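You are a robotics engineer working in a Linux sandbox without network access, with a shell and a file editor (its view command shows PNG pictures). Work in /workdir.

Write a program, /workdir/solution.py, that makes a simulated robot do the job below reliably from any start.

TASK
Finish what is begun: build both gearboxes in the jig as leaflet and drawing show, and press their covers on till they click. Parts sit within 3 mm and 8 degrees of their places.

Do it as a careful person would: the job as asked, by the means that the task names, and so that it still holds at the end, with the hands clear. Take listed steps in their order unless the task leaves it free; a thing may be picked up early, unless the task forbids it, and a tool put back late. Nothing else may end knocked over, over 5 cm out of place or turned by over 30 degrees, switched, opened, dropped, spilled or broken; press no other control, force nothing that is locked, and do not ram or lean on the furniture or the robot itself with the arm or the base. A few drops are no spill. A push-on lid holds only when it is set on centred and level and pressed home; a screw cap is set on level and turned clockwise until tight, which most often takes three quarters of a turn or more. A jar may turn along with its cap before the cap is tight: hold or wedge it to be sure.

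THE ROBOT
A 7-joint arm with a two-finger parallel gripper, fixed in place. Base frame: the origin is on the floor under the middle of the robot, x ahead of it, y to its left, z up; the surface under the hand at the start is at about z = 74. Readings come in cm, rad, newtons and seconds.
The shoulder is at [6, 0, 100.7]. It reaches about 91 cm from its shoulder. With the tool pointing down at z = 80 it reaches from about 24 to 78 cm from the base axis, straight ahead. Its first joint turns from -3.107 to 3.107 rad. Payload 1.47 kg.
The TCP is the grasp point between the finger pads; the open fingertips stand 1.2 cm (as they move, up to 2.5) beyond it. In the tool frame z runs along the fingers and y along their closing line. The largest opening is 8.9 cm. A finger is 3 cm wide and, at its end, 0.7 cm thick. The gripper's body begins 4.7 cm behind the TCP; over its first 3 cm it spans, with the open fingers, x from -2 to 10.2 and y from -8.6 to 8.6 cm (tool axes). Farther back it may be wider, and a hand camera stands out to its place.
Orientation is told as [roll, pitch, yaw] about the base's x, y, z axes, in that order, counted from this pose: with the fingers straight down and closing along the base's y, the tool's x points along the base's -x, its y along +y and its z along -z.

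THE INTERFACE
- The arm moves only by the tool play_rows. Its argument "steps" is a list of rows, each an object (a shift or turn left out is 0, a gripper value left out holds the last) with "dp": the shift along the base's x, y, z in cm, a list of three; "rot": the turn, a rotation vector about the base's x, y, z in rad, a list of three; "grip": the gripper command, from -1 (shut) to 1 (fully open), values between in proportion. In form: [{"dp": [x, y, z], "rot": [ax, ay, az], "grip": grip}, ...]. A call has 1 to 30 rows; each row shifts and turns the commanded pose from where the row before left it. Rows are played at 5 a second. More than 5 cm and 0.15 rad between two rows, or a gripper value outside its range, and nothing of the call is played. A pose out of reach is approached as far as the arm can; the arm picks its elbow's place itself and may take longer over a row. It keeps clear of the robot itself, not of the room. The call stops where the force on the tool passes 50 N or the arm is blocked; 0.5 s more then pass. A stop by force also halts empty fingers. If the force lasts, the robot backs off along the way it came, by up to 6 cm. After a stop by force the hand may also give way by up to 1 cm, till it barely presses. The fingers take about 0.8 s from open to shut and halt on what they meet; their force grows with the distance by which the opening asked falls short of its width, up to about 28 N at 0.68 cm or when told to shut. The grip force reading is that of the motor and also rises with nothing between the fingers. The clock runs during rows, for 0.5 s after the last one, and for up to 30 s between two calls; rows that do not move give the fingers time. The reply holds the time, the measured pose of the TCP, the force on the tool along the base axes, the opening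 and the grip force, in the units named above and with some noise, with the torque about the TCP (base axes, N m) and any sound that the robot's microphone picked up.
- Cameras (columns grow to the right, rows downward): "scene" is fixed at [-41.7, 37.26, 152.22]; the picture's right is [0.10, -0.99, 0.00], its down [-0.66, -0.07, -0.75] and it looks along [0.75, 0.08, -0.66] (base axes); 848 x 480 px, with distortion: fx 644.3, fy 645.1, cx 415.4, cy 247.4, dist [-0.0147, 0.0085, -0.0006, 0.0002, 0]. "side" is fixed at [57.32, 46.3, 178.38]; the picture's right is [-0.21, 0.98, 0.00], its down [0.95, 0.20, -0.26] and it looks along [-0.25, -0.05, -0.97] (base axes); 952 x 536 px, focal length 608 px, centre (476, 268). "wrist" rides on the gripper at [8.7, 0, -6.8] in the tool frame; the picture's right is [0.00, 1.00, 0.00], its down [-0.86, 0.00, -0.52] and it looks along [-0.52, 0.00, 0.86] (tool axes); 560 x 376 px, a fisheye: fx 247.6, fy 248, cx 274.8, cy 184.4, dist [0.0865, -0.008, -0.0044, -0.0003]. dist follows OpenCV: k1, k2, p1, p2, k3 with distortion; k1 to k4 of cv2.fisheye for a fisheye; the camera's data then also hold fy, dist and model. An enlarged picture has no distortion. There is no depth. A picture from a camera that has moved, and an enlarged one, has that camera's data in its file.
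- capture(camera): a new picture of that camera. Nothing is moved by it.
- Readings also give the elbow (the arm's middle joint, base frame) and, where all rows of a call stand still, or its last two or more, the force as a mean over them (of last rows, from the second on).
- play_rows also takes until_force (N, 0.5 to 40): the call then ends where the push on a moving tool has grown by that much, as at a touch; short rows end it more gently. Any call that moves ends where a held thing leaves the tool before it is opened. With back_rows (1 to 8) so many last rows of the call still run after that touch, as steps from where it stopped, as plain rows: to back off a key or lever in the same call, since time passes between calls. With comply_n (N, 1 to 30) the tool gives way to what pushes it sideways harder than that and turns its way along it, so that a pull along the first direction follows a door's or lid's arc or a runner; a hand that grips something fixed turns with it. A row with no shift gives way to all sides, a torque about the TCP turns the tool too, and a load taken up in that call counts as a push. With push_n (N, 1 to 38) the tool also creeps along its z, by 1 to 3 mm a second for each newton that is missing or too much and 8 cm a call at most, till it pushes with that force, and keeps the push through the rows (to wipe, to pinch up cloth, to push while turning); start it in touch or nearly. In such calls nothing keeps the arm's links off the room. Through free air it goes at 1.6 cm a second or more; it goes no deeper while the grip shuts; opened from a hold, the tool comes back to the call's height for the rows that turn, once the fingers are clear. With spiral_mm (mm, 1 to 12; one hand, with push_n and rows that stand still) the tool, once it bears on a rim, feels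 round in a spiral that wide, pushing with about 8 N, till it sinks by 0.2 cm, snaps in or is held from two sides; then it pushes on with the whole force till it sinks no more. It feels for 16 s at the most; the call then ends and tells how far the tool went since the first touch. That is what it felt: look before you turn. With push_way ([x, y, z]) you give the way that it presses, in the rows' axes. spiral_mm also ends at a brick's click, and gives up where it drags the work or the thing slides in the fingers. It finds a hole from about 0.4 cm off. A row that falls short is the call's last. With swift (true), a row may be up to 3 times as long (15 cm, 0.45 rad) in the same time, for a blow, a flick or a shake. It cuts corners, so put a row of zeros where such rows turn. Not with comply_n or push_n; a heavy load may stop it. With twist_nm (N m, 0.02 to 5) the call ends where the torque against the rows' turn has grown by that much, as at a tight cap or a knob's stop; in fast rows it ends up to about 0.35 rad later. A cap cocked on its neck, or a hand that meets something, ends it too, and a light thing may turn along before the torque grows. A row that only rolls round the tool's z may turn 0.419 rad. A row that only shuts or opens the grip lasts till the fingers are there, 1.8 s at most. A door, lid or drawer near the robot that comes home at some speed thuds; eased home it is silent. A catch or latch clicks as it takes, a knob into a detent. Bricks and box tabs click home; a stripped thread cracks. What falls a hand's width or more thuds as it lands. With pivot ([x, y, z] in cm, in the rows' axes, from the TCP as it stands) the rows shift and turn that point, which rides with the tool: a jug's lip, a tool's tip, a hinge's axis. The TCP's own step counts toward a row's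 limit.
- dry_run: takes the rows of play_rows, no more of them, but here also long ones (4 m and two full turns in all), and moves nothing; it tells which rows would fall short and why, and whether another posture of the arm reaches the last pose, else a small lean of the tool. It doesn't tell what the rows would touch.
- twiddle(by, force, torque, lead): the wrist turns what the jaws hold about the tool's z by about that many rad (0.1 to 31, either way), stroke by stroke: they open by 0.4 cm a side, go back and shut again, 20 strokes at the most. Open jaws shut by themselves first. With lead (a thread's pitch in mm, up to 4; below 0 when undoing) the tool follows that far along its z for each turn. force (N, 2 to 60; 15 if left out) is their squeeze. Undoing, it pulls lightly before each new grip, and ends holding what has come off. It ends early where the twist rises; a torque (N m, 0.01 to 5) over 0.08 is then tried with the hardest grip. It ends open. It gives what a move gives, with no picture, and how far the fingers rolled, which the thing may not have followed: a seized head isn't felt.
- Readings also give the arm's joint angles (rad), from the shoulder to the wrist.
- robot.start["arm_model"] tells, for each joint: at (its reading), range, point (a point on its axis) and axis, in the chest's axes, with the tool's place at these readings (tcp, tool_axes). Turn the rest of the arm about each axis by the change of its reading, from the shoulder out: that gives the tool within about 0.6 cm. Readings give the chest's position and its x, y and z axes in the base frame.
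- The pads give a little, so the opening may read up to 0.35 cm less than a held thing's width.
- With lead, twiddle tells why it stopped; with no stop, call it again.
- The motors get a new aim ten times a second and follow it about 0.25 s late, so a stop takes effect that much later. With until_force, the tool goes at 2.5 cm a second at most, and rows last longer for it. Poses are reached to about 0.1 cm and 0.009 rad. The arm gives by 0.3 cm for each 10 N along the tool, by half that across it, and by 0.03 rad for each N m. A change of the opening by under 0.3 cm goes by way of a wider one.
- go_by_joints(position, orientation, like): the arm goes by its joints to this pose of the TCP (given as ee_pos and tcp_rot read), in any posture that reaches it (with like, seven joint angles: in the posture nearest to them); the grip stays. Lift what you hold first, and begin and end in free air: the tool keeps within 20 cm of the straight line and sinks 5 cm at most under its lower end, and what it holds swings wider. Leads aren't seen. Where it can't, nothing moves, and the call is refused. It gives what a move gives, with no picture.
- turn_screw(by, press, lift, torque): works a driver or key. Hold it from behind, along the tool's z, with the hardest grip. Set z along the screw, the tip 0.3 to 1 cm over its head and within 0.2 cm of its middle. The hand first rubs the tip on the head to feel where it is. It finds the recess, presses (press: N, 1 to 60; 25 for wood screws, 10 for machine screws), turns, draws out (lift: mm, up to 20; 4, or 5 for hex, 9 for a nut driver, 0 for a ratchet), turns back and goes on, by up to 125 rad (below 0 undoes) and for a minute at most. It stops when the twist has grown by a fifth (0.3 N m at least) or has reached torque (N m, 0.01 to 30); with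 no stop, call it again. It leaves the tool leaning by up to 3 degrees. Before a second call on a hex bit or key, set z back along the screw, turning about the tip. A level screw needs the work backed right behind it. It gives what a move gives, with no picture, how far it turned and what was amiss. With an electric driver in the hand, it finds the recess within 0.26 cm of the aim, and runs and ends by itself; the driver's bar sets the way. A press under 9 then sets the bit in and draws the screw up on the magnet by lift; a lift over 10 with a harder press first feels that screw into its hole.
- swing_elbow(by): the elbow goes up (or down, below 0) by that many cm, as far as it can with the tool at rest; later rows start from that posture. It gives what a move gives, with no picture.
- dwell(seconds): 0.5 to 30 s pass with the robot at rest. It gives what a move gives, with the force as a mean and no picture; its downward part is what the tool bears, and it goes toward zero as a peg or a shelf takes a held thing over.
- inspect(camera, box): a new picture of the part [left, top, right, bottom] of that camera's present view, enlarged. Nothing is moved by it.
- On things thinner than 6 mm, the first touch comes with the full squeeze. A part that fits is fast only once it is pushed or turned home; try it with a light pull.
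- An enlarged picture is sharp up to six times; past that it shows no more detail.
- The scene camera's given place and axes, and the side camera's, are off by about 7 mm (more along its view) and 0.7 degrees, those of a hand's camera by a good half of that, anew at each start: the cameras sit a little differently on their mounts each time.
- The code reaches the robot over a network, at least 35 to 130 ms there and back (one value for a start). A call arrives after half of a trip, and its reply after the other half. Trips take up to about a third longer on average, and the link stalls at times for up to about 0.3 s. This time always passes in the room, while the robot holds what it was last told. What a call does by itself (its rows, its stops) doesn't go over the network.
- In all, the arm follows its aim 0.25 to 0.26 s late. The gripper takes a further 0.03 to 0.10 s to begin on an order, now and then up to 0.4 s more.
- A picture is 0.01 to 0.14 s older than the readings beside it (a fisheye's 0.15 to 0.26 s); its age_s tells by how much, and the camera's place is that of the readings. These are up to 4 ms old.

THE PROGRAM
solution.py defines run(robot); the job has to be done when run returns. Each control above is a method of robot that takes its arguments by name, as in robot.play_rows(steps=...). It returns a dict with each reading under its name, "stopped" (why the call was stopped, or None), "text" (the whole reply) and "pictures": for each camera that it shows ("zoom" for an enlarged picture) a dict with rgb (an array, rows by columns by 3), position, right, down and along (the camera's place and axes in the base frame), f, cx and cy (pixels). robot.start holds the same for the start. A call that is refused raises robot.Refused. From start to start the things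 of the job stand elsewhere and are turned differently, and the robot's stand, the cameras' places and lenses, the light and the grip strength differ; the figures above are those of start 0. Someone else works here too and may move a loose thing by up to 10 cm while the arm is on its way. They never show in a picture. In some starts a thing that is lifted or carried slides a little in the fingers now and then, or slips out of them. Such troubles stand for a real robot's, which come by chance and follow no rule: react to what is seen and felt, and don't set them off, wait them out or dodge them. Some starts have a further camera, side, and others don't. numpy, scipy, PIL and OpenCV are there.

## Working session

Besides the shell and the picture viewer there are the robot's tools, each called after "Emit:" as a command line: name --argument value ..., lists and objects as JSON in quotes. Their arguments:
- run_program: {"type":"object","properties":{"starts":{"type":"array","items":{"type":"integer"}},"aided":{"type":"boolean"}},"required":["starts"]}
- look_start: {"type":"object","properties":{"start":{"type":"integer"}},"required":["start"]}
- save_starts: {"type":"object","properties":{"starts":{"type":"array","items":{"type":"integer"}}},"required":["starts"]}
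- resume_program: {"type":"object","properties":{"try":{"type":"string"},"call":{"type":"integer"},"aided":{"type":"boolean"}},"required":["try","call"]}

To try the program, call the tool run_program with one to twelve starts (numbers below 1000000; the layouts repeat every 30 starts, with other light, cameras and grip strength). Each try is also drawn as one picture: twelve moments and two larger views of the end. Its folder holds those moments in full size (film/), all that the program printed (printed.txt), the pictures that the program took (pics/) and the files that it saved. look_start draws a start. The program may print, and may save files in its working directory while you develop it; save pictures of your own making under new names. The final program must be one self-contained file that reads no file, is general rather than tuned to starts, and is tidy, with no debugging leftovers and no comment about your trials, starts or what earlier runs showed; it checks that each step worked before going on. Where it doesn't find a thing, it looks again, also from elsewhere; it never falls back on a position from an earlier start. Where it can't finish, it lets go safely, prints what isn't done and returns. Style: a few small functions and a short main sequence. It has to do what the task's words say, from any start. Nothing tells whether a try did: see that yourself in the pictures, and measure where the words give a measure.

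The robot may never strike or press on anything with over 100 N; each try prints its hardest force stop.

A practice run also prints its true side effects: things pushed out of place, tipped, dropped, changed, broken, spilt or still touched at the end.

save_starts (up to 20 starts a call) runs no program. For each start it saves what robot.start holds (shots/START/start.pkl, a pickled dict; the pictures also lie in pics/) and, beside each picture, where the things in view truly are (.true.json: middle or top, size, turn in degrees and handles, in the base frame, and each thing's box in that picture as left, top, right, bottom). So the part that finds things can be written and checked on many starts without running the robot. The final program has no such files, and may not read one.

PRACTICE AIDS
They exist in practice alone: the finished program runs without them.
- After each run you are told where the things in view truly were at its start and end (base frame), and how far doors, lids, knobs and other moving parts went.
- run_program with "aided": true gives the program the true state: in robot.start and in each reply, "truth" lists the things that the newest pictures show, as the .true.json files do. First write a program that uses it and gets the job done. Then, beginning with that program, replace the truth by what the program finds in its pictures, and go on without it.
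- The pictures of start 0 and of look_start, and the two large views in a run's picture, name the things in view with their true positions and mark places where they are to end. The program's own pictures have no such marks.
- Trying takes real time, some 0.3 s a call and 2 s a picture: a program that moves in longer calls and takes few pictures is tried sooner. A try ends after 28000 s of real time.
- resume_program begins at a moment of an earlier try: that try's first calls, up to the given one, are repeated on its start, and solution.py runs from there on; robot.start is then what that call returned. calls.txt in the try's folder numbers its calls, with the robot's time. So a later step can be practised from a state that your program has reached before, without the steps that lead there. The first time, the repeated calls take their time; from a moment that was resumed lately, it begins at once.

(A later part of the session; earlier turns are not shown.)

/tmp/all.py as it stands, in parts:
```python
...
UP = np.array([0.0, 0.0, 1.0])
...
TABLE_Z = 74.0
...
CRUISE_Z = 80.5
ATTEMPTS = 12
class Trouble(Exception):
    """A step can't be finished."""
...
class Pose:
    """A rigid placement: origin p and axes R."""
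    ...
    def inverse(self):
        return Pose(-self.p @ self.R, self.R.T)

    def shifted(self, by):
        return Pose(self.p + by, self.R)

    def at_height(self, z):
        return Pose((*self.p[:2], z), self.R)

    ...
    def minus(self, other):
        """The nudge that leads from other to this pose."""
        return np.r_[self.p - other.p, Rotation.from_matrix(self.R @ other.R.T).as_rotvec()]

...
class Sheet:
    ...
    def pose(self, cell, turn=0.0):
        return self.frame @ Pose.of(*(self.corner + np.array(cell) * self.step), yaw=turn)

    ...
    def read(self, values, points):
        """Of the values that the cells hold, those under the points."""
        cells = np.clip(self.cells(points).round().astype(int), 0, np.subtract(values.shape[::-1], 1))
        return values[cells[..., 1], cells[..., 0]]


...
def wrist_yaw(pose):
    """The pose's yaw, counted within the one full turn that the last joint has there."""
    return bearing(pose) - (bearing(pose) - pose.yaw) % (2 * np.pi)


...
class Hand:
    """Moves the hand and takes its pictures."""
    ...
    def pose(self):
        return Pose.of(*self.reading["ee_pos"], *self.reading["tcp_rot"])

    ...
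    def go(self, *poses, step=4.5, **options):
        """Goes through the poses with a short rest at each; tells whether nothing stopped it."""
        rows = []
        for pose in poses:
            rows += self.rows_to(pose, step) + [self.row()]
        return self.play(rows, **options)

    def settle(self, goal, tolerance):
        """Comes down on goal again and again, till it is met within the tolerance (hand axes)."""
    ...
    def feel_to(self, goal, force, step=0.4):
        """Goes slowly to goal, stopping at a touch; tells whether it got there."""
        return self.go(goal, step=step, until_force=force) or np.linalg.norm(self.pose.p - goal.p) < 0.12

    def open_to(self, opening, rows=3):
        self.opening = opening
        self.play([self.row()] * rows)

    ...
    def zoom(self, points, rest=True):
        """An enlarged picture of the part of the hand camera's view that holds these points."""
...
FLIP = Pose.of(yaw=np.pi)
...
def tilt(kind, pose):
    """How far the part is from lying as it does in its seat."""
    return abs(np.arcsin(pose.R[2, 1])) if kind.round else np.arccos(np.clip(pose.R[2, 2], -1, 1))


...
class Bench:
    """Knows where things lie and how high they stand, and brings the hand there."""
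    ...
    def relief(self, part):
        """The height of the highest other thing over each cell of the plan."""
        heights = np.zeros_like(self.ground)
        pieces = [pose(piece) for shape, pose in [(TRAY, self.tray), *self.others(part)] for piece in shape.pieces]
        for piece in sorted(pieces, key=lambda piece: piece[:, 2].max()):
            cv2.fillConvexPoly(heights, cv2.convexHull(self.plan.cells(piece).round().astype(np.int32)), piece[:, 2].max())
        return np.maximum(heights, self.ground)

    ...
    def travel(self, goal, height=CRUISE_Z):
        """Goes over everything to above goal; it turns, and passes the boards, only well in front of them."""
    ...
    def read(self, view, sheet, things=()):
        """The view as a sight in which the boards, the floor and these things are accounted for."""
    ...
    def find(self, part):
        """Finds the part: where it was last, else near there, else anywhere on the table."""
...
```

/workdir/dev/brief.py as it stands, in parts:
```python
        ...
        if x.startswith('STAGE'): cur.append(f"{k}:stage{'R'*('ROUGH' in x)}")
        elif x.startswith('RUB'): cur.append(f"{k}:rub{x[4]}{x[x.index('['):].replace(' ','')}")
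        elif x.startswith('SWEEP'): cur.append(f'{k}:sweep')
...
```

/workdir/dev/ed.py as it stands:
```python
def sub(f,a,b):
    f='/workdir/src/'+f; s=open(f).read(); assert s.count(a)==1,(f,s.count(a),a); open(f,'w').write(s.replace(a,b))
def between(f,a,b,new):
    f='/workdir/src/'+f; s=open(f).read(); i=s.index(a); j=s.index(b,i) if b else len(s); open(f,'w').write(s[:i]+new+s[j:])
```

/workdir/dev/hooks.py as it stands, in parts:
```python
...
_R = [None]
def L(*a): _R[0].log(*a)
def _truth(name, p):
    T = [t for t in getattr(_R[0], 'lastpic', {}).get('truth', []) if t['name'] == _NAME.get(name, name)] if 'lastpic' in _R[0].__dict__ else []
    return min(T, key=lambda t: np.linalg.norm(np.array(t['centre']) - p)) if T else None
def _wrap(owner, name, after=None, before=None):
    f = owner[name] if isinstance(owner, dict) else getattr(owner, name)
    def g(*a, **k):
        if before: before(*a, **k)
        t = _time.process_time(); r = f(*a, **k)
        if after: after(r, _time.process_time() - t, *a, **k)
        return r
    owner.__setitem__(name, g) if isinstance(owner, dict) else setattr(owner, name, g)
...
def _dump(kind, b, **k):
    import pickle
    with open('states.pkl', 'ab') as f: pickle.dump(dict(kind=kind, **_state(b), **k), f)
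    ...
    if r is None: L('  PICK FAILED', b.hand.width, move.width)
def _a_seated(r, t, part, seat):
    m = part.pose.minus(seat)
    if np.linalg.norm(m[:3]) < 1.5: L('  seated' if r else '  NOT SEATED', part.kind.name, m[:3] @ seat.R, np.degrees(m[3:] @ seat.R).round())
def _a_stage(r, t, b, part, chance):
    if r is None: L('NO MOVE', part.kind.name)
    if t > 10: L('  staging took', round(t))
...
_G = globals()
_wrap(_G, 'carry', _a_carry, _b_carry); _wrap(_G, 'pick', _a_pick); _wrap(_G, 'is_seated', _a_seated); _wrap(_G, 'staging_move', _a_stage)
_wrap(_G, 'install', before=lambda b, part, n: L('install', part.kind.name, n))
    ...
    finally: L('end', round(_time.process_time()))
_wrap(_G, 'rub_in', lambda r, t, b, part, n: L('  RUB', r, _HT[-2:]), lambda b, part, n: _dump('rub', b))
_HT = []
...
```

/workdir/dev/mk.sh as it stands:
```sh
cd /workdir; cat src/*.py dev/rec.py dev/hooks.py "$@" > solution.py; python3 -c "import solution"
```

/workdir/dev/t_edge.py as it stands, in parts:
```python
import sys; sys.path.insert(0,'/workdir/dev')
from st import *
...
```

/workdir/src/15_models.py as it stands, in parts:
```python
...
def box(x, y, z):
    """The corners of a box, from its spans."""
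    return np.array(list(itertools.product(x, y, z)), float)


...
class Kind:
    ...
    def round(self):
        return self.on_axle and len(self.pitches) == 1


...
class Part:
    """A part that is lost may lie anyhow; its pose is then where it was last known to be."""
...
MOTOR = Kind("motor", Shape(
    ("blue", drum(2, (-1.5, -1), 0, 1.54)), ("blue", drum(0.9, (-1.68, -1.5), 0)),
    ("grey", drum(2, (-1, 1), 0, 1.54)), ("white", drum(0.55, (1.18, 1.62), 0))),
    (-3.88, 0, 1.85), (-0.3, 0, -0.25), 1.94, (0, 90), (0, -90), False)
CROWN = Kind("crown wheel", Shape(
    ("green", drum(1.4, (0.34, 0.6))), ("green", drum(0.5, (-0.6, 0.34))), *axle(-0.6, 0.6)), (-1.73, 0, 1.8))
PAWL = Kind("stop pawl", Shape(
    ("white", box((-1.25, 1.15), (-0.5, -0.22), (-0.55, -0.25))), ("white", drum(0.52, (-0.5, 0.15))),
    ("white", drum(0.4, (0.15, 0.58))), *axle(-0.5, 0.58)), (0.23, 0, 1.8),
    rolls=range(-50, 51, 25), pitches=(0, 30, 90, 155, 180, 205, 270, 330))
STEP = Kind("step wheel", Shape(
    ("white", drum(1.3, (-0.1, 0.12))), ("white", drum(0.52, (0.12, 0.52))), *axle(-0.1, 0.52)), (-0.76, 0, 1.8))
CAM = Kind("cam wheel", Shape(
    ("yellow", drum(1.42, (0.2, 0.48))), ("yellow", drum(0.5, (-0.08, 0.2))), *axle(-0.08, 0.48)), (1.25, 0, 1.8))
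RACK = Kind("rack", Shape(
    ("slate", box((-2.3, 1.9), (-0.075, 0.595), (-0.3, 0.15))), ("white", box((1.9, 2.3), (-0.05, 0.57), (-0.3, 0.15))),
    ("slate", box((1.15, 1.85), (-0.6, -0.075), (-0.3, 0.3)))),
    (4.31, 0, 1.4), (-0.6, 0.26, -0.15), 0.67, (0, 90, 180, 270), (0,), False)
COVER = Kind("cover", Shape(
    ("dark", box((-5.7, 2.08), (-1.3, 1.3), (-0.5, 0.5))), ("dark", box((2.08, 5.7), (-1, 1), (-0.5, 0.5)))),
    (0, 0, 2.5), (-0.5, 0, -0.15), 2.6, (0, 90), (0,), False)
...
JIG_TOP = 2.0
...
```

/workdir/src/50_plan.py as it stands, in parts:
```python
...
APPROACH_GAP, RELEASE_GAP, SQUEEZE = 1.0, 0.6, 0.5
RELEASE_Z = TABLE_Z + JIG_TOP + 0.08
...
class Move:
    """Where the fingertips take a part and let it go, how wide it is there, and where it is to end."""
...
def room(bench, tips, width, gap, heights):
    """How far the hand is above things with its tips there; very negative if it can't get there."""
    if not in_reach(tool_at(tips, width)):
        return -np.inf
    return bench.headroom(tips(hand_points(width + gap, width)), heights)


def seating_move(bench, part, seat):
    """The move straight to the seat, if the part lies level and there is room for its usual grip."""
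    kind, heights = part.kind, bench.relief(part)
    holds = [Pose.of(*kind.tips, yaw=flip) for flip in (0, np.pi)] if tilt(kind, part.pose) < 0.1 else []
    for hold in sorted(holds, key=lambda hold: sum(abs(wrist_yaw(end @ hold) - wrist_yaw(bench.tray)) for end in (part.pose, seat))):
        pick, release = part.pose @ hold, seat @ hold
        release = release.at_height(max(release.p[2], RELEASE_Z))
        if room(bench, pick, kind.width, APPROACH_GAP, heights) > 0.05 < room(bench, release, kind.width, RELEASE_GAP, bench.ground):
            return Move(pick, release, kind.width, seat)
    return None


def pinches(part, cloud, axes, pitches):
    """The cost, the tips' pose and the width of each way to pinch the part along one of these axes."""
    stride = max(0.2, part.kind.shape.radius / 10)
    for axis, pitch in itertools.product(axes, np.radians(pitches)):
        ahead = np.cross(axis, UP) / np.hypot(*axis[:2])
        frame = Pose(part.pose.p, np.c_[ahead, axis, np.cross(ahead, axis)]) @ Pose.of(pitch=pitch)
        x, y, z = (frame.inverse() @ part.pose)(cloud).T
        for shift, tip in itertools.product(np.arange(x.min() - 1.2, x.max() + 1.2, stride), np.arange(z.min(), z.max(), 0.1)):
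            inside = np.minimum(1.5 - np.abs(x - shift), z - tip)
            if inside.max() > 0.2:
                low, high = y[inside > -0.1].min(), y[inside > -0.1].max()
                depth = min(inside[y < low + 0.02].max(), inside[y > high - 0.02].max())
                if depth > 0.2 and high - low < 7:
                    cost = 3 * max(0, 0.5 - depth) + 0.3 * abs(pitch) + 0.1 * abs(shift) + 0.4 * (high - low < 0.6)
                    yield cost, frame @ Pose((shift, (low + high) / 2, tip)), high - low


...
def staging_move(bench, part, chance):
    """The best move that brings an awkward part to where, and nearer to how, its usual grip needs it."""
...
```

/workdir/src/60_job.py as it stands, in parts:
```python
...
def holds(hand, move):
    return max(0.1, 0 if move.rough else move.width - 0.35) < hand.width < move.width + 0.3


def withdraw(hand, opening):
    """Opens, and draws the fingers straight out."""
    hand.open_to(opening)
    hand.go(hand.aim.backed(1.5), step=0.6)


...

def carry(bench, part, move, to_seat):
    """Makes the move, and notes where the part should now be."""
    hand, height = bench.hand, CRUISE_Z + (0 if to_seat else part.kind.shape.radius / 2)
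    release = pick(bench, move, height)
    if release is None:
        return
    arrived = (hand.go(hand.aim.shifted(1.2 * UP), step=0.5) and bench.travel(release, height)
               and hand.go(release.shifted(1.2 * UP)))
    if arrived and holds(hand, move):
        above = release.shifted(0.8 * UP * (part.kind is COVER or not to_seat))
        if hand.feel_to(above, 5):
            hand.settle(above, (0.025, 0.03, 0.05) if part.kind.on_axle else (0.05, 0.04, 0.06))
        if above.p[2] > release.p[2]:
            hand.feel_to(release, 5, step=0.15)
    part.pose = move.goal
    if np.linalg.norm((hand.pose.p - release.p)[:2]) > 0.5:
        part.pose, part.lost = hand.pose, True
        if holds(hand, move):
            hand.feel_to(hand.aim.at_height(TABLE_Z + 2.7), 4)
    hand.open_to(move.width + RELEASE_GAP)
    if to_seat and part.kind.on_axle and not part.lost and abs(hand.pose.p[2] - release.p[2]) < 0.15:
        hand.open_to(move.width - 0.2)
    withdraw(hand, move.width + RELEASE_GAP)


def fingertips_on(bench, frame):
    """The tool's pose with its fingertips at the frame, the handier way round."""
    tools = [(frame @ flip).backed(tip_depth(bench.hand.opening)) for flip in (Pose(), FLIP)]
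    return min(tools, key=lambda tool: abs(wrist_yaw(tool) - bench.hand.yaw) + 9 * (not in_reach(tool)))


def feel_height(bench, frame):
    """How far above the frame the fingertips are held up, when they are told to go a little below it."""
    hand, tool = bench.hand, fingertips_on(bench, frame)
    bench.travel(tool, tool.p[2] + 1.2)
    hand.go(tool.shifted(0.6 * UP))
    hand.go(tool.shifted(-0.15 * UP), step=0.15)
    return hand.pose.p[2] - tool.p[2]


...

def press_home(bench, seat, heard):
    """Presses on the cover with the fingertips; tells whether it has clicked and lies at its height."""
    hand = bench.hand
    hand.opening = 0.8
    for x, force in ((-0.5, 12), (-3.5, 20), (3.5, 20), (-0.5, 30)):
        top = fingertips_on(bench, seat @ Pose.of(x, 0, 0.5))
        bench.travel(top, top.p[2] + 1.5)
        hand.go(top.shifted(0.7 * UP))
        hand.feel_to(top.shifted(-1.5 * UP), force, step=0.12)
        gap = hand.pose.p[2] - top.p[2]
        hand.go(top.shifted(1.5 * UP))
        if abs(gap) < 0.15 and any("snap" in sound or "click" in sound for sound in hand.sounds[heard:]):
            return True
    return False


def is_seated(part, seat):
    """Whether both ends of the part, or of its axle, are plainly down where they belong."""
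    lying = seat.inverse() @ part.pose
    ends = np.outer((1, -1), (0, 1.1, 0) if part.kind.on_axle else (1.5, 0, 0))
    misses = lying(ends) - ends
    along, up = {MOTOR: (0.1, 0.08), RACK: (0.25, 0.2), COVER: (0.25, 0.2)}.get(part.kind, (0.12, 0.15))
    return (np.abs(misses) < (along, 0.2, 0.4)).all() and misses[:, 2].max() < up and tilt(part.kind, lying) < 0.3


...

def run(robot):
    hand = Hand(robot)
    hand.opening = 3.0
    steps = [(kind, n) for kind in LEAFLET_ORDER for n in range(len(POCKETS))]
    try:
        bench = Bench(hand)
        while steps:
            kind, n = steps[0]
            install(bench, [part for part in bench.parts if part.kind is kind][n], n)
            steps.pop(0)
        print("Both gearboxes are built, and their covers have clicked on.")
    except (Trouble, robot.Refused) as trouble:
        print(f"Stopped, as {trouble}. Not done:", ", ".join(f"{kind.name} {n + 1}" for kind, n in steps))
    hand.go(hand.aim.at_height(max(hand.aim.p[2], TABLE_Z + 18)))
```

```bash
cd /workdir; cp -r src src_bak_0100; cat > /tmp/e1.py <<'EOF'
import sys; sys.path.insert(0,'/workdir/dev')
from ed import *
sub('15_models.py','''(4.31, 0, 1.4), (-0.6, 0.26, -0.15), 0.67''','''(4.38, 0, 1.4), (-0.6, 0.26, -0.2), 0.67''')
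sub('15_models.py','''(-0.3, 0, -0.25), 1.94, (0, 90), (0, -90), False)''','''(-0.3, 0, -0.25), 1.94, (0,), (0, -90), False)''')
between('50_plan.py','def seating_move(','def pinches(','''def direct_move(bench, part, seat, tips, width):
    """The move straight to the seat with the fingertips at this point of the part, if there is room for it."""
    def twist(hold):
        return sum(abs(wrist_yaw(end @ hold) - wrist_yaw(bench.tray)) for end in (part.pose, seat))

    heights = bench.relief(part)
    for hold in sorted((Pose(tips), Pose(tips) @ FLIP), key=twist):
        pick, release = part.pose @ hold, seat @ hold
        release = release.at_height(max(release.p[2], RELEASE_Z))
        if room(bench, pick, width, APPROACH_GAP, heights) > 0.05 < room(bench, release, width, RELEASE_GAP, bench.ground):
            return Move(pick, release, width, seat)
    return None


def seating_move(bench, part, seat):
    """The move to the seat in the part's usual grip, if it lies level."""
    kind = part.kind
    return direct_move(bench, part, seat, kind.tips, kind.width) if tilt(kind, part.pose) < 0.1 else None


def squaring_move(bench, part, seat):
    """The move that takes a wheel off the edges of its notches, by the top of its disc, and sets it square into them."""
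    disc = part.kind.shape.pieces[0]
    middle, seat = disc.mean(0), seat.at_height(TABLE_Z + JIG_TOP)
    squared = Part(part.kind, Pose(part.pose(middle) - seat.R @ middle, seat.R).at_height(seat.p[2]))
    part.pose = squared.pose
    return direct_move(bench, part, seat, (1.25, middle[1], 0.35), np.ptp(disc[:, 1]))


''')
between('60_job.py','def carry(','def fingertips_on(','''def lower(hand, kind, move, release, to_seat):
    """Comes down exactly on the release pose; a motor comes down behind its seat, and is pushed up to its rib."""
    ahead = 0.11 * move.goal.R[:, 0] * (to_seat and kind is MOTOR)
    hangs_free = to_seat and kind not in (MOTOR, COVER)
    above = release if hangs_free else release.shifted(0.8 * UP - ahead)
    if hand.feel_to(above, 5):
        hand.settle(above, (0.025, 0.03, 0.05) if kind.on_axle else (0.04, 0.04, 0.06))
    if not hangs_free:
        hand.feel_to(release.shifted(-ahead), 5, step=0.15)
    if ahead.any():
        hand.go(hand.aim.shifted(2 * ahead))


def let_go(hand, kind, move, release, to_seat):
    hand.open_to(move.width + RELEASE_GAP)
    if to_seat and kind.on_axle and move.width == kind.width and np.linalg.norm(hand.pose.p - release.p) < 0.15:
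        hand.open_to(move.width - 0.2)
    withdraw(hand, move.width + RELEASE_GAP)


def carry(bench, part, move, to_seat):
    """Makes the move, and notes where the part should now be."""
    hand, height = bench.hand, CRUISE_Z + (0 if to_seat else part.kind.shape.radius / 2)
    release = pick(bench, move, height)
    if release is None:
        return
    arrived = (hand.go(hand.aim.shifted(1.2 * UP), step=0.5) and bench.travel(release, height)
               and hand.go(release.shifted(1.2 * UP)))
    if arrived and holds(hand, move):
        lower(hand, part.kind, move, release, to_seat)
    part.pose = move.goal
    if np.linalg.norm((hand.pose.p - release.p)[:2]) > 0.5:
        part.pose, part.lost = hand.pose, True
        if holds(hand, move):
            hand.feel_to(hand.aim.at_height(TABLE_Z + 2.7), 4)
    let_go(hand, part.kind, move, release, to_seat)


''')
between('60_job.py','def feel_height(','def press_home(','''def top_of(bench, kind, n):
    """Where the fingertips, set for it, come to rest over a seated part: on the motor, or else on the walls."""
    x, z, bench.hand.opening = {MOTOR: (0, 0.6, 0.4), RACK: (0.8, 0, 0.4)}.get(kind, (1, 0, 1.55))
    return bench.housings[n] @ Pose.of(kind.seat[0] + x, 0, JIG_TOP + z)


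def feel_height(bench, kind, n):
    """How far the part holds the fingertips up above where they rest when it is seated."""
    hand, tool = bench.hand, fingertips_on(bench, top_of(bench, kind, n))
    bench.travel(tool.shifted(1.2 * UP), 0)
    hand.feel_to(tool.shifted(0.3 * UP), 5) and hand.go(tool.shifted(-0.15 * UP), step=0.15)
    height = hand.pose.p[2] - tool.p[2]
    hand.go(tool.shifted(2 * UP))
    return height


def rub_in(bench, part, n):
    """Rubs a motor or an axle that has caught on an edge toward its seat."""
    hand, top = bench.hand, top_of(bench, part.kind, n)
    off = bench.housings[n].inverse()(part.pose.p)[0] - part.kind.seat[0]
    strokes = np.copysign(0.5, off) * np.array([1, -1, 1]) if part.kind.on_axle else (0.25, -0.25, 0.25)
    path = [fingertips_on(bench, top @ Pose.of(stroke, 0, 0.08)) for stroke in strokes]
    start = path[0].shifted(0.6 * UP)
    if bench.travel(start.shifted(UP), 0) and hand.feel_to(start, 5) and hand.settle(start, 0.05):
        hand.go(*path, step=0.1)
    hand.go(hand.aim.shifted(1.5 * UP))


''')
between('60_job.py','def is_seated(','def run(','''def is_within(part, seat, shifts, turn):
    """Whether the part is within these shifts of its seat, and lies the right way within the turn."""
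    miss = (seat.inverse() @ part.pose).minus(Pose())
    return not part.lost and (np.abs(miss[:3]) < shifts).all() and np.linalg.norm(miss[3:]) < turn


def install(bench, part, n):
    """Brings the part to its seat in housing n, and makes sure that it sits there."""
    kind, rng, heard, mends = part.kind, np.random.default_rng(0), len(bench.hand.sounds), 0
    for attempt in range(ATTEMPTS):
        seat = bench.housings[n] @ Pose(kind.seat)
        if kind is COVER and is_within(part, seat, 0.3, 0.1) and press_home(bench, seat, heard):
            return
        bench.find(part)
        seat = bench.housings[n] @ Pose(kind.seat)
        if kind is not COVER and is_within(part, seat, (0.35, 0.35, 0.5), 0.5) and feel_height(bench, kind, n) < 0.09:
            return
        if kind not in (RACK, COVER) and is_within(part, seat, (1.3, 0.5, 0.7), 0.6) and mends < 3:
            mends += 1
            move = squaring_move(bench, part, seat) if kind.round else None
            carry(bench, part, move, to_seat=True) if move else rub_in(bench, part, n)
            continue
        move = seating_move(bench, part, seat)
        aside = None if move else staging_move(bench, part, lambda: rng.random() * 0.1 * attempt)
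        if move or aside:
            carry(bench, part, move or aside, to_seat=bool(move))
            mends = 0
    raise Trouble(f"a {kind.name} couldn't be brought to its seat")


''')
EOF
python3 /tmp/e1.py
python3 - <<'EOF'
s=open('/workdir/dev/hooks.py').read()
a=s.index('def _a_seated'); b=s.index('def _a_stage')
s=s[:a]+'''def _a_within(r, t, part, seat, shifts, turn):
    m = part.pose.minus(seat)
    if np.linalg.norm(m[:3]) < 1.8 and np.size(shifts) > 1 and shifts[0] < 1: L('  near' if r else '  NOT NEAR', part.kind.name, m[:3] @ seat.R, np.degrees(m[3:] @ seat.R).round())
'''+s[b:]
s=s.replace("_wrap(_G, 'is_seated', _a_seated)","_wrap(_G, 'is_within', _a_within)")
a=s.index("_wrap(_G, 'rub_in'")
s=s[:a]+'''_wrap(_G, 'rub_in', None, lambda b, part, n: (L('  RUB'), _dump('rub', b)))
_wrap(_G, 'feel_height', lambda r, t, b, k, n: L('  felt' if r < .09 else '  FELT HIGH', round(float(r), 2)))
_wrap(_G, 'squaring_move', lambda r, t, *a: L('  SQUARE', bool(r)))
'''
open('/workdir/dev/hooks.py','w').write(s)
s=open('/workdir/dev/brief.py').read()
s=s.replace('''        elif x.startswith('RUB'): cur.append(f"{k}:rub{x[4]}{x[x.index('['):].replace(' ','')}")''','''        elif x.startswith('RUB'): cur.append(f"{k}:rub")
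        elif x.startswith('SQUARE'): cur.append(f"{k}:sq{x[7]}")
        elif x.startswith('FELT HIGH'): cur.append(f"{k}:hi{x[10:]}")
        elif x.startswith('NOT NEAR'): cur.append(f"{k}:far")''')
open('/workdir/dev/brief.py','w').write(s)
EOF
cat > dev/exp_rel.py <<'EOF'


def _shot(bench, kind, n, label):
    hand = bench.hand; seat = bench.housings[n] @ Pose(kind.seat); _R[0].tag = 'shot ' + label
    hand.zoom(seat(box((-1.2, 1.2), (-1.4, 1.4), (0, 1))), rest=False)
    t, h = _truth(kind.name, seat.p), _truth('housing half', seat.p)
    if not t: return 'unseen'
    d = (np.array(t['centre']) - seat.p) @ seat.R
    return f"{label}({d[0]:.2f},{d[1]:.2f},{t['centre'][2] - 74:.1f} t{t['tilt']} y{(t['yaw'] - h['yaw'] + 90 + 90) % 180 - 90 if h else 0})"

_V = {}
_let_go = let_go
def let_go(hand, kind, move, release, to_seat):
    if not (_V and to_seat and move.width == kind.width and np.linalg.norm(hand.pose.p - release.p) < 0.15): return _let_go(hand, kind, move, release, to_seat)
    b, n, v = _V['b'], _V['n'], _V['v']; seat = b.housings[n] @ Pose(kind.seat)
    out = [f"at {((hand.pose.p - release.p) @ seat.R)} w{hand.width}", _shot(b, kind, n, 'held')]
    hand.open_to({'A': 2.8, 'B': 2.27, 'C': 4.5, 'D': 2.8}[v], 5)
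    out += [f'w{hand.width}', _shot(b, kind, n, 'open')]
    t = _truth(kind.name, seat.p)
    if t and t['centre'][2] > 75.85 and _V['rng'].random() < .5:
        hand.open_to(2.8); hand.open_to(2.0); out.append(_shot(b, kind, n, 'reclosed'))
    L('TRIAL', kind.name, n, v, *out)
    withdraw(hand, 2.8)

def _take_out(bench, part, n):
    hand = bench.hand; disc = part.kind.shape.pieces[0]; seat = bench.housings[n] @ Pose(part.kind.seat)
    hold = Pose((0.7, disc[:, 1].mean(), 0.4))
    fork = part.home
    hold = min((hold, hold @ FLIP), key=lambda h: sum(abs(wrist_yaw(e @ h) - wrist_yaw(bench.tray)) for e in (fork, seat)))
    part.pose = seat
    carry(bench, part, Move(seat @ hold, (fork @ hold).shifted(0.05 * UP), np.ptp(disc[:, 1]), fork), False)

def _exp(robot):
    hand = Hand(robot); hand.opening = 3.0
    bench = Bench(hand); rng = np.random.default_rng(int(bench.tray.p[0] * 1000))
    of = lambda kind: [p for p in bench.parts if p.kind is kind]
    for p in bench.parts: p.home = p.pose
    for n in (0, 1): install(bench, of(MOTOR)[n], n)
    def trials(kind, count):
        for k in range(count):
            for n in (0, 1):
                part = of(kind)[n]; v = 'ABCD'[(k + 2 * n) % 4]
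                kind.tips = (0, 0, -0.3 if v == 'D' else -0.55)
                _V.update(b=bench, n=n, v=v, rng=rng); install(bench, part, n); _V.clear()
                if k < count - 1: _take_out(bench, part, n)
    trials(CROWN, 4)
    for kind in (PAWL, STEP):
        for n in (0, 1): install(bench, of(kind)[n], n)
    trials(CAM, 4)
    for kind in (RACK, COVER):
        for n in (0, 1): install(bench, of(kind)[n], n)
def _run(robot):
    try: _exp(robot)
    except Trouble as t: print('stopped', t)
EOF
bash dev/mk.sh dev/exp_rel.py; echo built
```

```text
built
```

```bash
cd /workdir; python3 - <<'EOF'
import sys; sys.path.insert(0,'/workdir/dev')
from ed import *
sub('60_job.py','''    bench.travel(tool.shifted(1.2 * UP), 0)
    hand.feel_to(tool.shifted(0.3 * UP), 5) and hand.go(tool.shifted(-0.15 * UP), step=0.15)
''','''    if bench.travel(tool) and hand.feel_to(tool.shifted(0.3 * UP), 5):
        hand.go(tool.shifted(-0.15 * UP), step=0.15)
''')
sub('60_job.py','''if bench.travel(start.shifted(UP), 0) and''','''if bench.travel(start) and''')
EOF
bash dev/mk.sh dev/exp_rel.py
```

```text
(no output)
```

Emit:
run_program --starts '[1,4,6,22,8,11]' --aided true

```text
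start 1: the program ran to its end; ended at 1957 s after 1087 calls; force stops 0; side effects: none; picture: runs/021_start1/film.png
truly, at the start (base frame, cm): housing half middle [50.1, 23.1, 75.4], turned -45.0 degrees; can motor middle [48.9, 34.5, 74.8], turned 88.0 degrees; crown wheel middle [33.0, 45.6, 75.6], turned -45.0 degrees; stop pawl middle [36.1, 42.5, 75.5], turned -45.0 degrees; step wheel middle [39.3, 39.4, 75.6], turned -45.0 degrees; cam wheel middle [42.4, 36.3, 75.6], turned -45.0 degrees; slide rack middle [30.1, 27.0, 74.3], turned -97.0 degrees; housing half middle [47.0, 20.0, 75.4], turned -45.0 degrees; can motor middle [58.7, 20.8, 74.8], turned -33.0 degrees; crown wheel middle [29.5, 42.1, 75.6], turned -45.0 degrees; stop pawl middle [32.6, 39.0, 75.5], turned -45.0 degrees; step wheel middle [35.7, 35.8, 75.6], turned -45.0 degrees; cam wheel middle [38.8, 32.7, 75.6], turned -45.0 degrees; slide rack middle [50.1, 8.0, 74.3], turned 166.0 degrees; housing cover middle [64.0, 10.6, 74.5], turned -126.0 degrees; housing cover middle [39.1, 12.9, 74.5], turned 178.0 degrees
truly, at the end (base frame, cm): housing half middle [50.1, 22.9, 75.4], turned -45.0 degrees; can motor middle [47.3, 25.6, 75.9], turned -48.0 degrees; crown wheel middle [48.8, 24.1, 75.8], turned -45.0 degrees; stop pawl middle [50.3, 22.7, 75.7], turned -45.0 degrees; step wheel middle [39.3, 39.4, 75.6], turned -45.0 degrees; cam wheel middle [42.4, 36.3, 75.6], turned -45.0 degrees; slide rack middle [30.1, 27.0, 74.3], turned -97.0 degrees; housing half middle [46.9, 19.9, 75.4], turned -45.0 degrees; can motor middle [44.2, 22.6, 75.9], turned -48.0 degrees; crown wheel middle [45.7, 21.0, 75.8], turned -45.0 degrees; stop pawl middle [37.7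, 20.2, 74.4], turned 37.0 degrees; step wheel middle [35.7, 35.8, 75.6], turned -45.0 degrees; cam wheel middle [38.8, 32.7, 75.6], turned -45.0 degrees; slide rack middle [50.1, 8.0, 74.3], turned 166.0 degrees; housing cover middle [64.0, 10.6, 74.5], turned -126.0 degrees; housing cover middle [39.1, 12.9, 74.5], turned 178.0 degrees
stopped a stop pawl couldn't be brought to its seat

start 4: the program ran to its end; ended at 2107 s after 1404 calls; force stops 0; side effects: none; picture: runs/021_start4/film.png
truly, at the start (base frame, cm): housing half middle [46.8, -9.1, 75.4], turned -90.0 degrees; can motor middle [45.6, 25.0, 74.8], turned -118.0 degrees; crown wheel middle [50.6, 18.9, 75.6], turned -90.0 degrees; stop pawl middle [50.6, 14.5, 75.5], turned -90.0 degrees; step wheel middle [50.6, 10.1, 75.6], turned -90.0 degrees; cam wheel middle [50.6, 5.7, 75.6], turned -90.0 degrees; slide rack middle [53.3, -39.9, 74.3], turned -114.0 degrees; housing half middle [42.4, -9.1, 75.4], turned -90.0 degrees; can motor middle [56.9, 7.7, 74.8], turned -153.0 degrees; crown wheel middle [45.6, 18.9, 75.6], turned -90.0 degrees; stop pawl middle [45.6, 14.5, 75.5], turned -90.0 degrees; step wheel middle [45.6, 10.1, 75.6], turned -90.0 degrees; cam wheel middle [45.6, 5.7, 75.6], turned -90.0 degrees; slide rack middle [33.1, -37.7, 74.3], turned 6.0 degrees; housing cover middle [42.6, -22.8, 74.5], turned 152.0 degrees; housing cover middle [54.1, -19.4, 74.5], turned 70.0 degrees
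truly, at the end (base frame, cm): housing half middle [46.6, -9.1, 75.4], turned -90.0 degrees; can motor middle [42.2, -5.0, 75.9], turned -90.0 degrees; crown wheel middle [42.2, -7.2, 75.8], turned -90.0 degrees; stop pawl middle [42.2, -9.1, 75.7], turned -90.0 degrees; step wheel middle [46.7, -8.4, 75.8], turned -90.0 degrees; cam wheel middle [46.7, -10.4, 75.8], turned -91.0 degrees; slide rack middle [46.6, -13.4, 75.4], turned -90.0 degrees; housing half middle [42.3, -8.9, 75.4], turned -90.0 degrees; can motor middle [46.6, -5.3, 75.9], turned -92.0 degrees; crown wheel middle [46.7, -7.3, 75.8], turned -90.0 degrees; stop pawl middle [46.6, -9.3, 75.7], turned -90.0 degrees; step wheel middle [42.3, -8.2, 75.8], turned -90.0 degrees; cam wheel middle [42.2, -10.0, 76.0], turned -100.0 degrees; slide rack middle [42.1, -13.1, 75.7], turned -90.0 degrees; housing cover middle [42.6, -22.8, 74.5], turned 152.0 degrees; housing cover middle [54.1, -19.4, 74.5], turned 70.0 degrees
stopped a rack couldn't be brought to its seat

start 6: the program ran to its end; ended at 1926 s after 1312 calls; force stops 0; side effects: none; picture: runs/021_start6/film.png
truly, at the start (base frame, cm): housing half middle [57.2, 30.2, 75.4], turned -45.0 degrees; can motor middle [32.6, 59.0, 74.8], turned 113.0 degrees; crown wheel middle [40.1, 52.7, 75.6], turned -45.0 degrees; stop pawl middle [43.2, 49.6, 75.5], turned -45.0 degrees; step wheel middle [46.3, 46.4, 75.6], turned -45.0 degrees; cam wheel middle [49.4, 43.3, 75.6], turned -45.0 degrees; slide rack middle [44.5, 34.7, 74.3], turned 141.0 degrees; housing half middle [54.0, 27.0, 75.4], turned -45.0 degrees; can motor middle [61.3, 12.6, 74.8], turned 66.0 degrees; crown wheel middle [36.6, 49.1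, 75.6], turned -45.0 degrees; stop pawl middle [39.7, 46.0, 75.5], turned -45.0 degrees; step wheel middle [42.8, 42.9, 75.6], turned -45.0 degrees; cam wheel middle [45.9, 39.8, 75.6], turned -45.0 degrees; slide rack middle [55.6, 5.0, 74.3], turned -7.0 degrees; housing cover middle [62.5, 34.2, 74.5], turned 143.0 degrees; housing cover middle [80.7, 9.1, 74.5], turned 8.0 degrees
truly, at the end (base frame, cm): housing half middle [57.1, 30.1, 75.4], turned -45.0 degrees; can motor middle [54.4, 32.8, 75.9], turned -47.0 degrees; crown wheel middle [53.0, 28.2, 75.8], turned -45.0 degrees; stop pawl middle [57.3, 29.9, 75.7], turned -45.0 degrees; step wheel middle [56.6, 30.7, 75.8], turned -46.0 degrees; cam wheel middle [58.0, 29.3, 75.8], turned -45.0 degrees; slide rack middle [57.4, 24.0, 75.4], turned -45.0 degrees; housing half middle [54.2, 27.0, 75.4], turned -45.0 degrees; can motor middle [51.5, 29.7, 75.9], turned -45.0 degrees; crown wheel middle [56.0, 31.4, 75.8], turned -46.0 degrees; stop pawl middle [54.4, 26.8, 75.7], turned -45.0 degrees; step wheel middle [53.7, 27.5, 75.8], turned -45.0 degrees; cam wheel middle [55.1, 26.1, 75.8], turned -45.0 degrees; slide rack middle [60.2, 27.0, 75.4], turned -45.0 degrees; housing cover middle [57.1, 30.1, 76.5], turned -44.0 degrees; housing cover middle [54.2, 27.0, 76.5], turned -45.0 degrees

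start 22: the program ran to its end; ended at 2427 s after 1586 calls; force stops 0; side effects: none; picture: runs/021_start22/film.png
truly, at the start (base frame, cm): housing half middle [43.0, 44.3, 75.4], turned -45.0 degrees; can motor middle [18.9, 78.0, 74.8], turned -81.0 degrees; crown wheel middle [26.0, 66.8, 75.6], turned -45.0 degrees; stop pawl middle [29.1, 63.7, 75.5], turned -45.0 degrees; step wheel middle [32.2, 60.6, 75.6], turned -45.0 degrees; cam wheel middle [35.3, 57.5, 75.6], turned -45.0 degrees; slide rack middle [44.6, 56.1, 74.3], turned 134.0 degrees; housing half middle [39.9, 41.2, 75.4], turned -45.0 degrees; can motor middle [51.7, 32.2, 74.8], turned 122.0 degrees; crown wheel middle [22.4, 63.3, 75.6], turned -45.0 degrees; stop pawl middle [25.5, 60.2, 75.5], turned -45.0 degrees; step wheel middle [28.6, 57.1, 75.6], turned -45.0 degrees; cam wheel middle [31.8, 53.9, 75.6], turned -45.0 degrees; slide rack middle [51.1, 48.4, 74.3], turned -111.0 degrees; housing cover middle [69.2, 25.1, 74.5], turned 82.0 degrees; housing cover middle [38.7, 30.3, 74.5], turned 152.0 degrees
truly, at the end (base frame, cm): housing half middle [42.8, 44.3, 75.4], turned -45.0 degrees; can motor middle [40.0, 47.0, 75.9], turned -45.0 degrees; crown wheel middle [38.5, 42.3, 75.8], turned -45.0 degrees; stop pawl middle [43.0, 44.1, 75.7], turned -46.0 degrees; step wheel middle [42.3, 44.9, 75.8], turned -45.0 degrees; cam wheel middle [40.7, 40.3, 75.8], turned -45.0 degrees; slide rack middle [45.8, 41.3, 75.4], turned -45.0 degrees; housing half middle [39.8, 41.2, 75.4], turned -45.0 degrees; can motor middle [37.0, 43.9, 75.9], turned -46.0 degrees; crown wheel middle [41.6, 45.6, 75.8], turned -45.0 degrees; stop pawl middle [39.9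, 41.0, 75.7], turned -45.0 degrees; step wheel middle [39.2, 41.7, 75.8], turned -45.0 degrees; cam wheel middle [43.7, 43.5, 75.8], turned -45.0 degrees; slide rack middle [42.9, 37.9, 75.7], turned -46.0 degrees; housing cover middle [69.2, 25.1, 74.5], turned 82.0 degrees; housing cover middle [38.7, 30.3, 74.5], turned 152.0 degrees
stopped a rack couldn't be brought to its seat

start 8: the program ran to its end; ended at 2406 s after 1602 calls; force stops 0; side effects: none; picture: runs/021_start8/film.png
truly, at the start (base frame, cm): housing half middle [43.0, 30.2, 75.4], turned -45.0 degrees; can motor middle [35.9, 17.3, 74.8], turned 134.0 degrees; crown wheel middle [26.0, 52.7, 75.6], turned -45.0 degrees; stop pawl middle [29.1, 49.6, 75.5], turned -45.0 degrees; step wheel middle [32.2, 46.5, 75.6], turned -45.0 degrees; cam wheel middle [35.3, 43.3, 75.6], turned -45.0 degrees; slide rack middle [30.8, 32.1, 74.3], turned -84.0 degrees; housing half middle [39.9, 27.1, 75.4], turned -45.0 degrees; can motor middle [13.0, 55.3, 74.8], turned -4.0 degrees; crown wheel middle [22.4, 49.1, 75.6], turned -45.0 degrees; stop pawl middle [25.5, 46.0, 75.5], turned -45.0 degrees; step wheel middle [28.6, 42.9, 75.6], turned -45.0 degrees; cam wheel middle [31.8, 39.8, 75.6], turned -45.0 degrees; slide rack middle [52.4, 3.5, 74.3], turned -111.0 degrees; housing cover middle [54.4, 22.2, 74.5], turned 132.0 degrees; housing cover middle [43.4, 7.5, 74.5], turned 73.0 degrees
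truly, at the end (base frame, cm): housing half middle [43.2, 30.1, 75.4], turned -45.0 degrees; can motor middle [37.3, 29.9, 75.9], turned -45.0 degrees; crown wheel middle [38.7, 28.4, 75.8], turned -45.0 degrees; stop pawl middle [43.4, 29.9, 75.7], turned -46.0 degrees; step wheel middle [39.4, 27.6, 75.8], turned -45.0 degrees; cam wheel middle [44.1, 29.1, 75.8], turned -45.0 degrees; slide rack middle [43.1, 23.9, 75.4], turned -44.0 degrees; housing half middle [39.9, 27.2, 75.4], turned -45.0 degrees; can motor middle [40.5, 32.8, 75.9], turned -44.0 degrees; crown wheel middle [42.0, 31.3, 75.8], turned 135.0 degrees; stop pawl middle [40.2, 27.0, 75.7], turned -45.0 degrees; step wheel middle [42.7, 30.6, 75.8], turned -44.0 degrees; cam wheel middle [40.9, 26.2, 75.8], turned -45.0 degrees; slide rack middle [46.3, 27.1, 75.4], turned -46.0 degrees; housing cover middle [43.2, 30.1, 76.5], turned -45.0 degrees; housing cover middle [39.9, 27.2, 76.5], turned -45.0 degrees

start 11: the program ran to its end; ended at 2576 s after 1698 calls; force stops 0; side effects: none; picture: runs/021_start11/film.png
truly, at the start (base frame, cm): housing half middle [43.0, 30.2, 75.4], turned -45.0 degrees; can motor middle [40.9, 39.5, 74.8], turned 97.0 degrees; crown wheel middle [26.0, 52.7, 75.6], turned -45.0 degrees; stop pawl middle [29.1, 49.6, 75.5], turned -45.0 degrees; step wheel middle [32.2, 46.5, 75.6], turned -45.0 degrees; cam wheel middle [35.3, 43.3, 75.6], turned -45.0 degrees; slide rack middle [38.7, 20.7, 74.3], turned -30.0 degrees; housing half middle [39.9, 27.1, 75.4], turned -45.0 degrees; can motor middle [29.5, 29.7, 74.8], turned 109.0 degrees; crown wheel middle [22.4, 49.1, 75.6], turned -45.0 degrees; stop pawl middle [25.5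, 46.0, 75.5], turned -45.0 degrees; step wheel middle [28.6, 42.9, 75.6], turned -45.0 degrees; cam wheel middle [31.8, 39.8, 75.6], turned -45.0 degrees; slide rack middle [67.1, 7.0, 74.3], turned -178.0 degrees; housing cover middle [54.4, 28.3, 74.5], turned 160.0 degrees; housing cover middle [53.3, 5.2, 74.5], turned -100.0 degrees
truly, at the end (base frame, cm): housing half middle [43.0, 30.3, 75.4], turned -45.0 degrees; can motor middle [40.2, 33.0, 75.9], turned -45.0 degrees; crown wheel middle [38.7, 28.2, 75.8], turned -46.0 degrees; stop pawl middle [40.2, 26.8, 75.7], turned -45.0 degrees; step wheel middle [42.5, 30.8, 75.8], turned -45.0 degrees; cam wheel middle [43.8, 29.4, 75.8], turned -45.0 degrees; slide rack middle [43.0, 23.9, 75.4], turned -45.0 degrees; housing half middle [39.9, 27.0, 75.4], turned -45.0 degrees; can motor middle [37.2, 29.7, 75.9], turned -47.0 degrees; crown wheel middle [41.7, 31.5, 75.8], turned -45.0 degrees; stop pawl middle [43.1, 30.1, 75.7], turned -45.0 degrees; step wheel middle [39.4, 27.5, 75.8], turned -45.0 degrees; cam wheel middle [40.8, 26.1, 75.8], turned -46.0 degrees; slide rack middle [46.1, 27.2, 75.4], turned -44.0 degrees; housing cover middle [39.9, 27.0, 76.5], turned -45.0 degrees; housing cover middle [43.0, 30.3, 76.5], turned -44.0 degrees
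```

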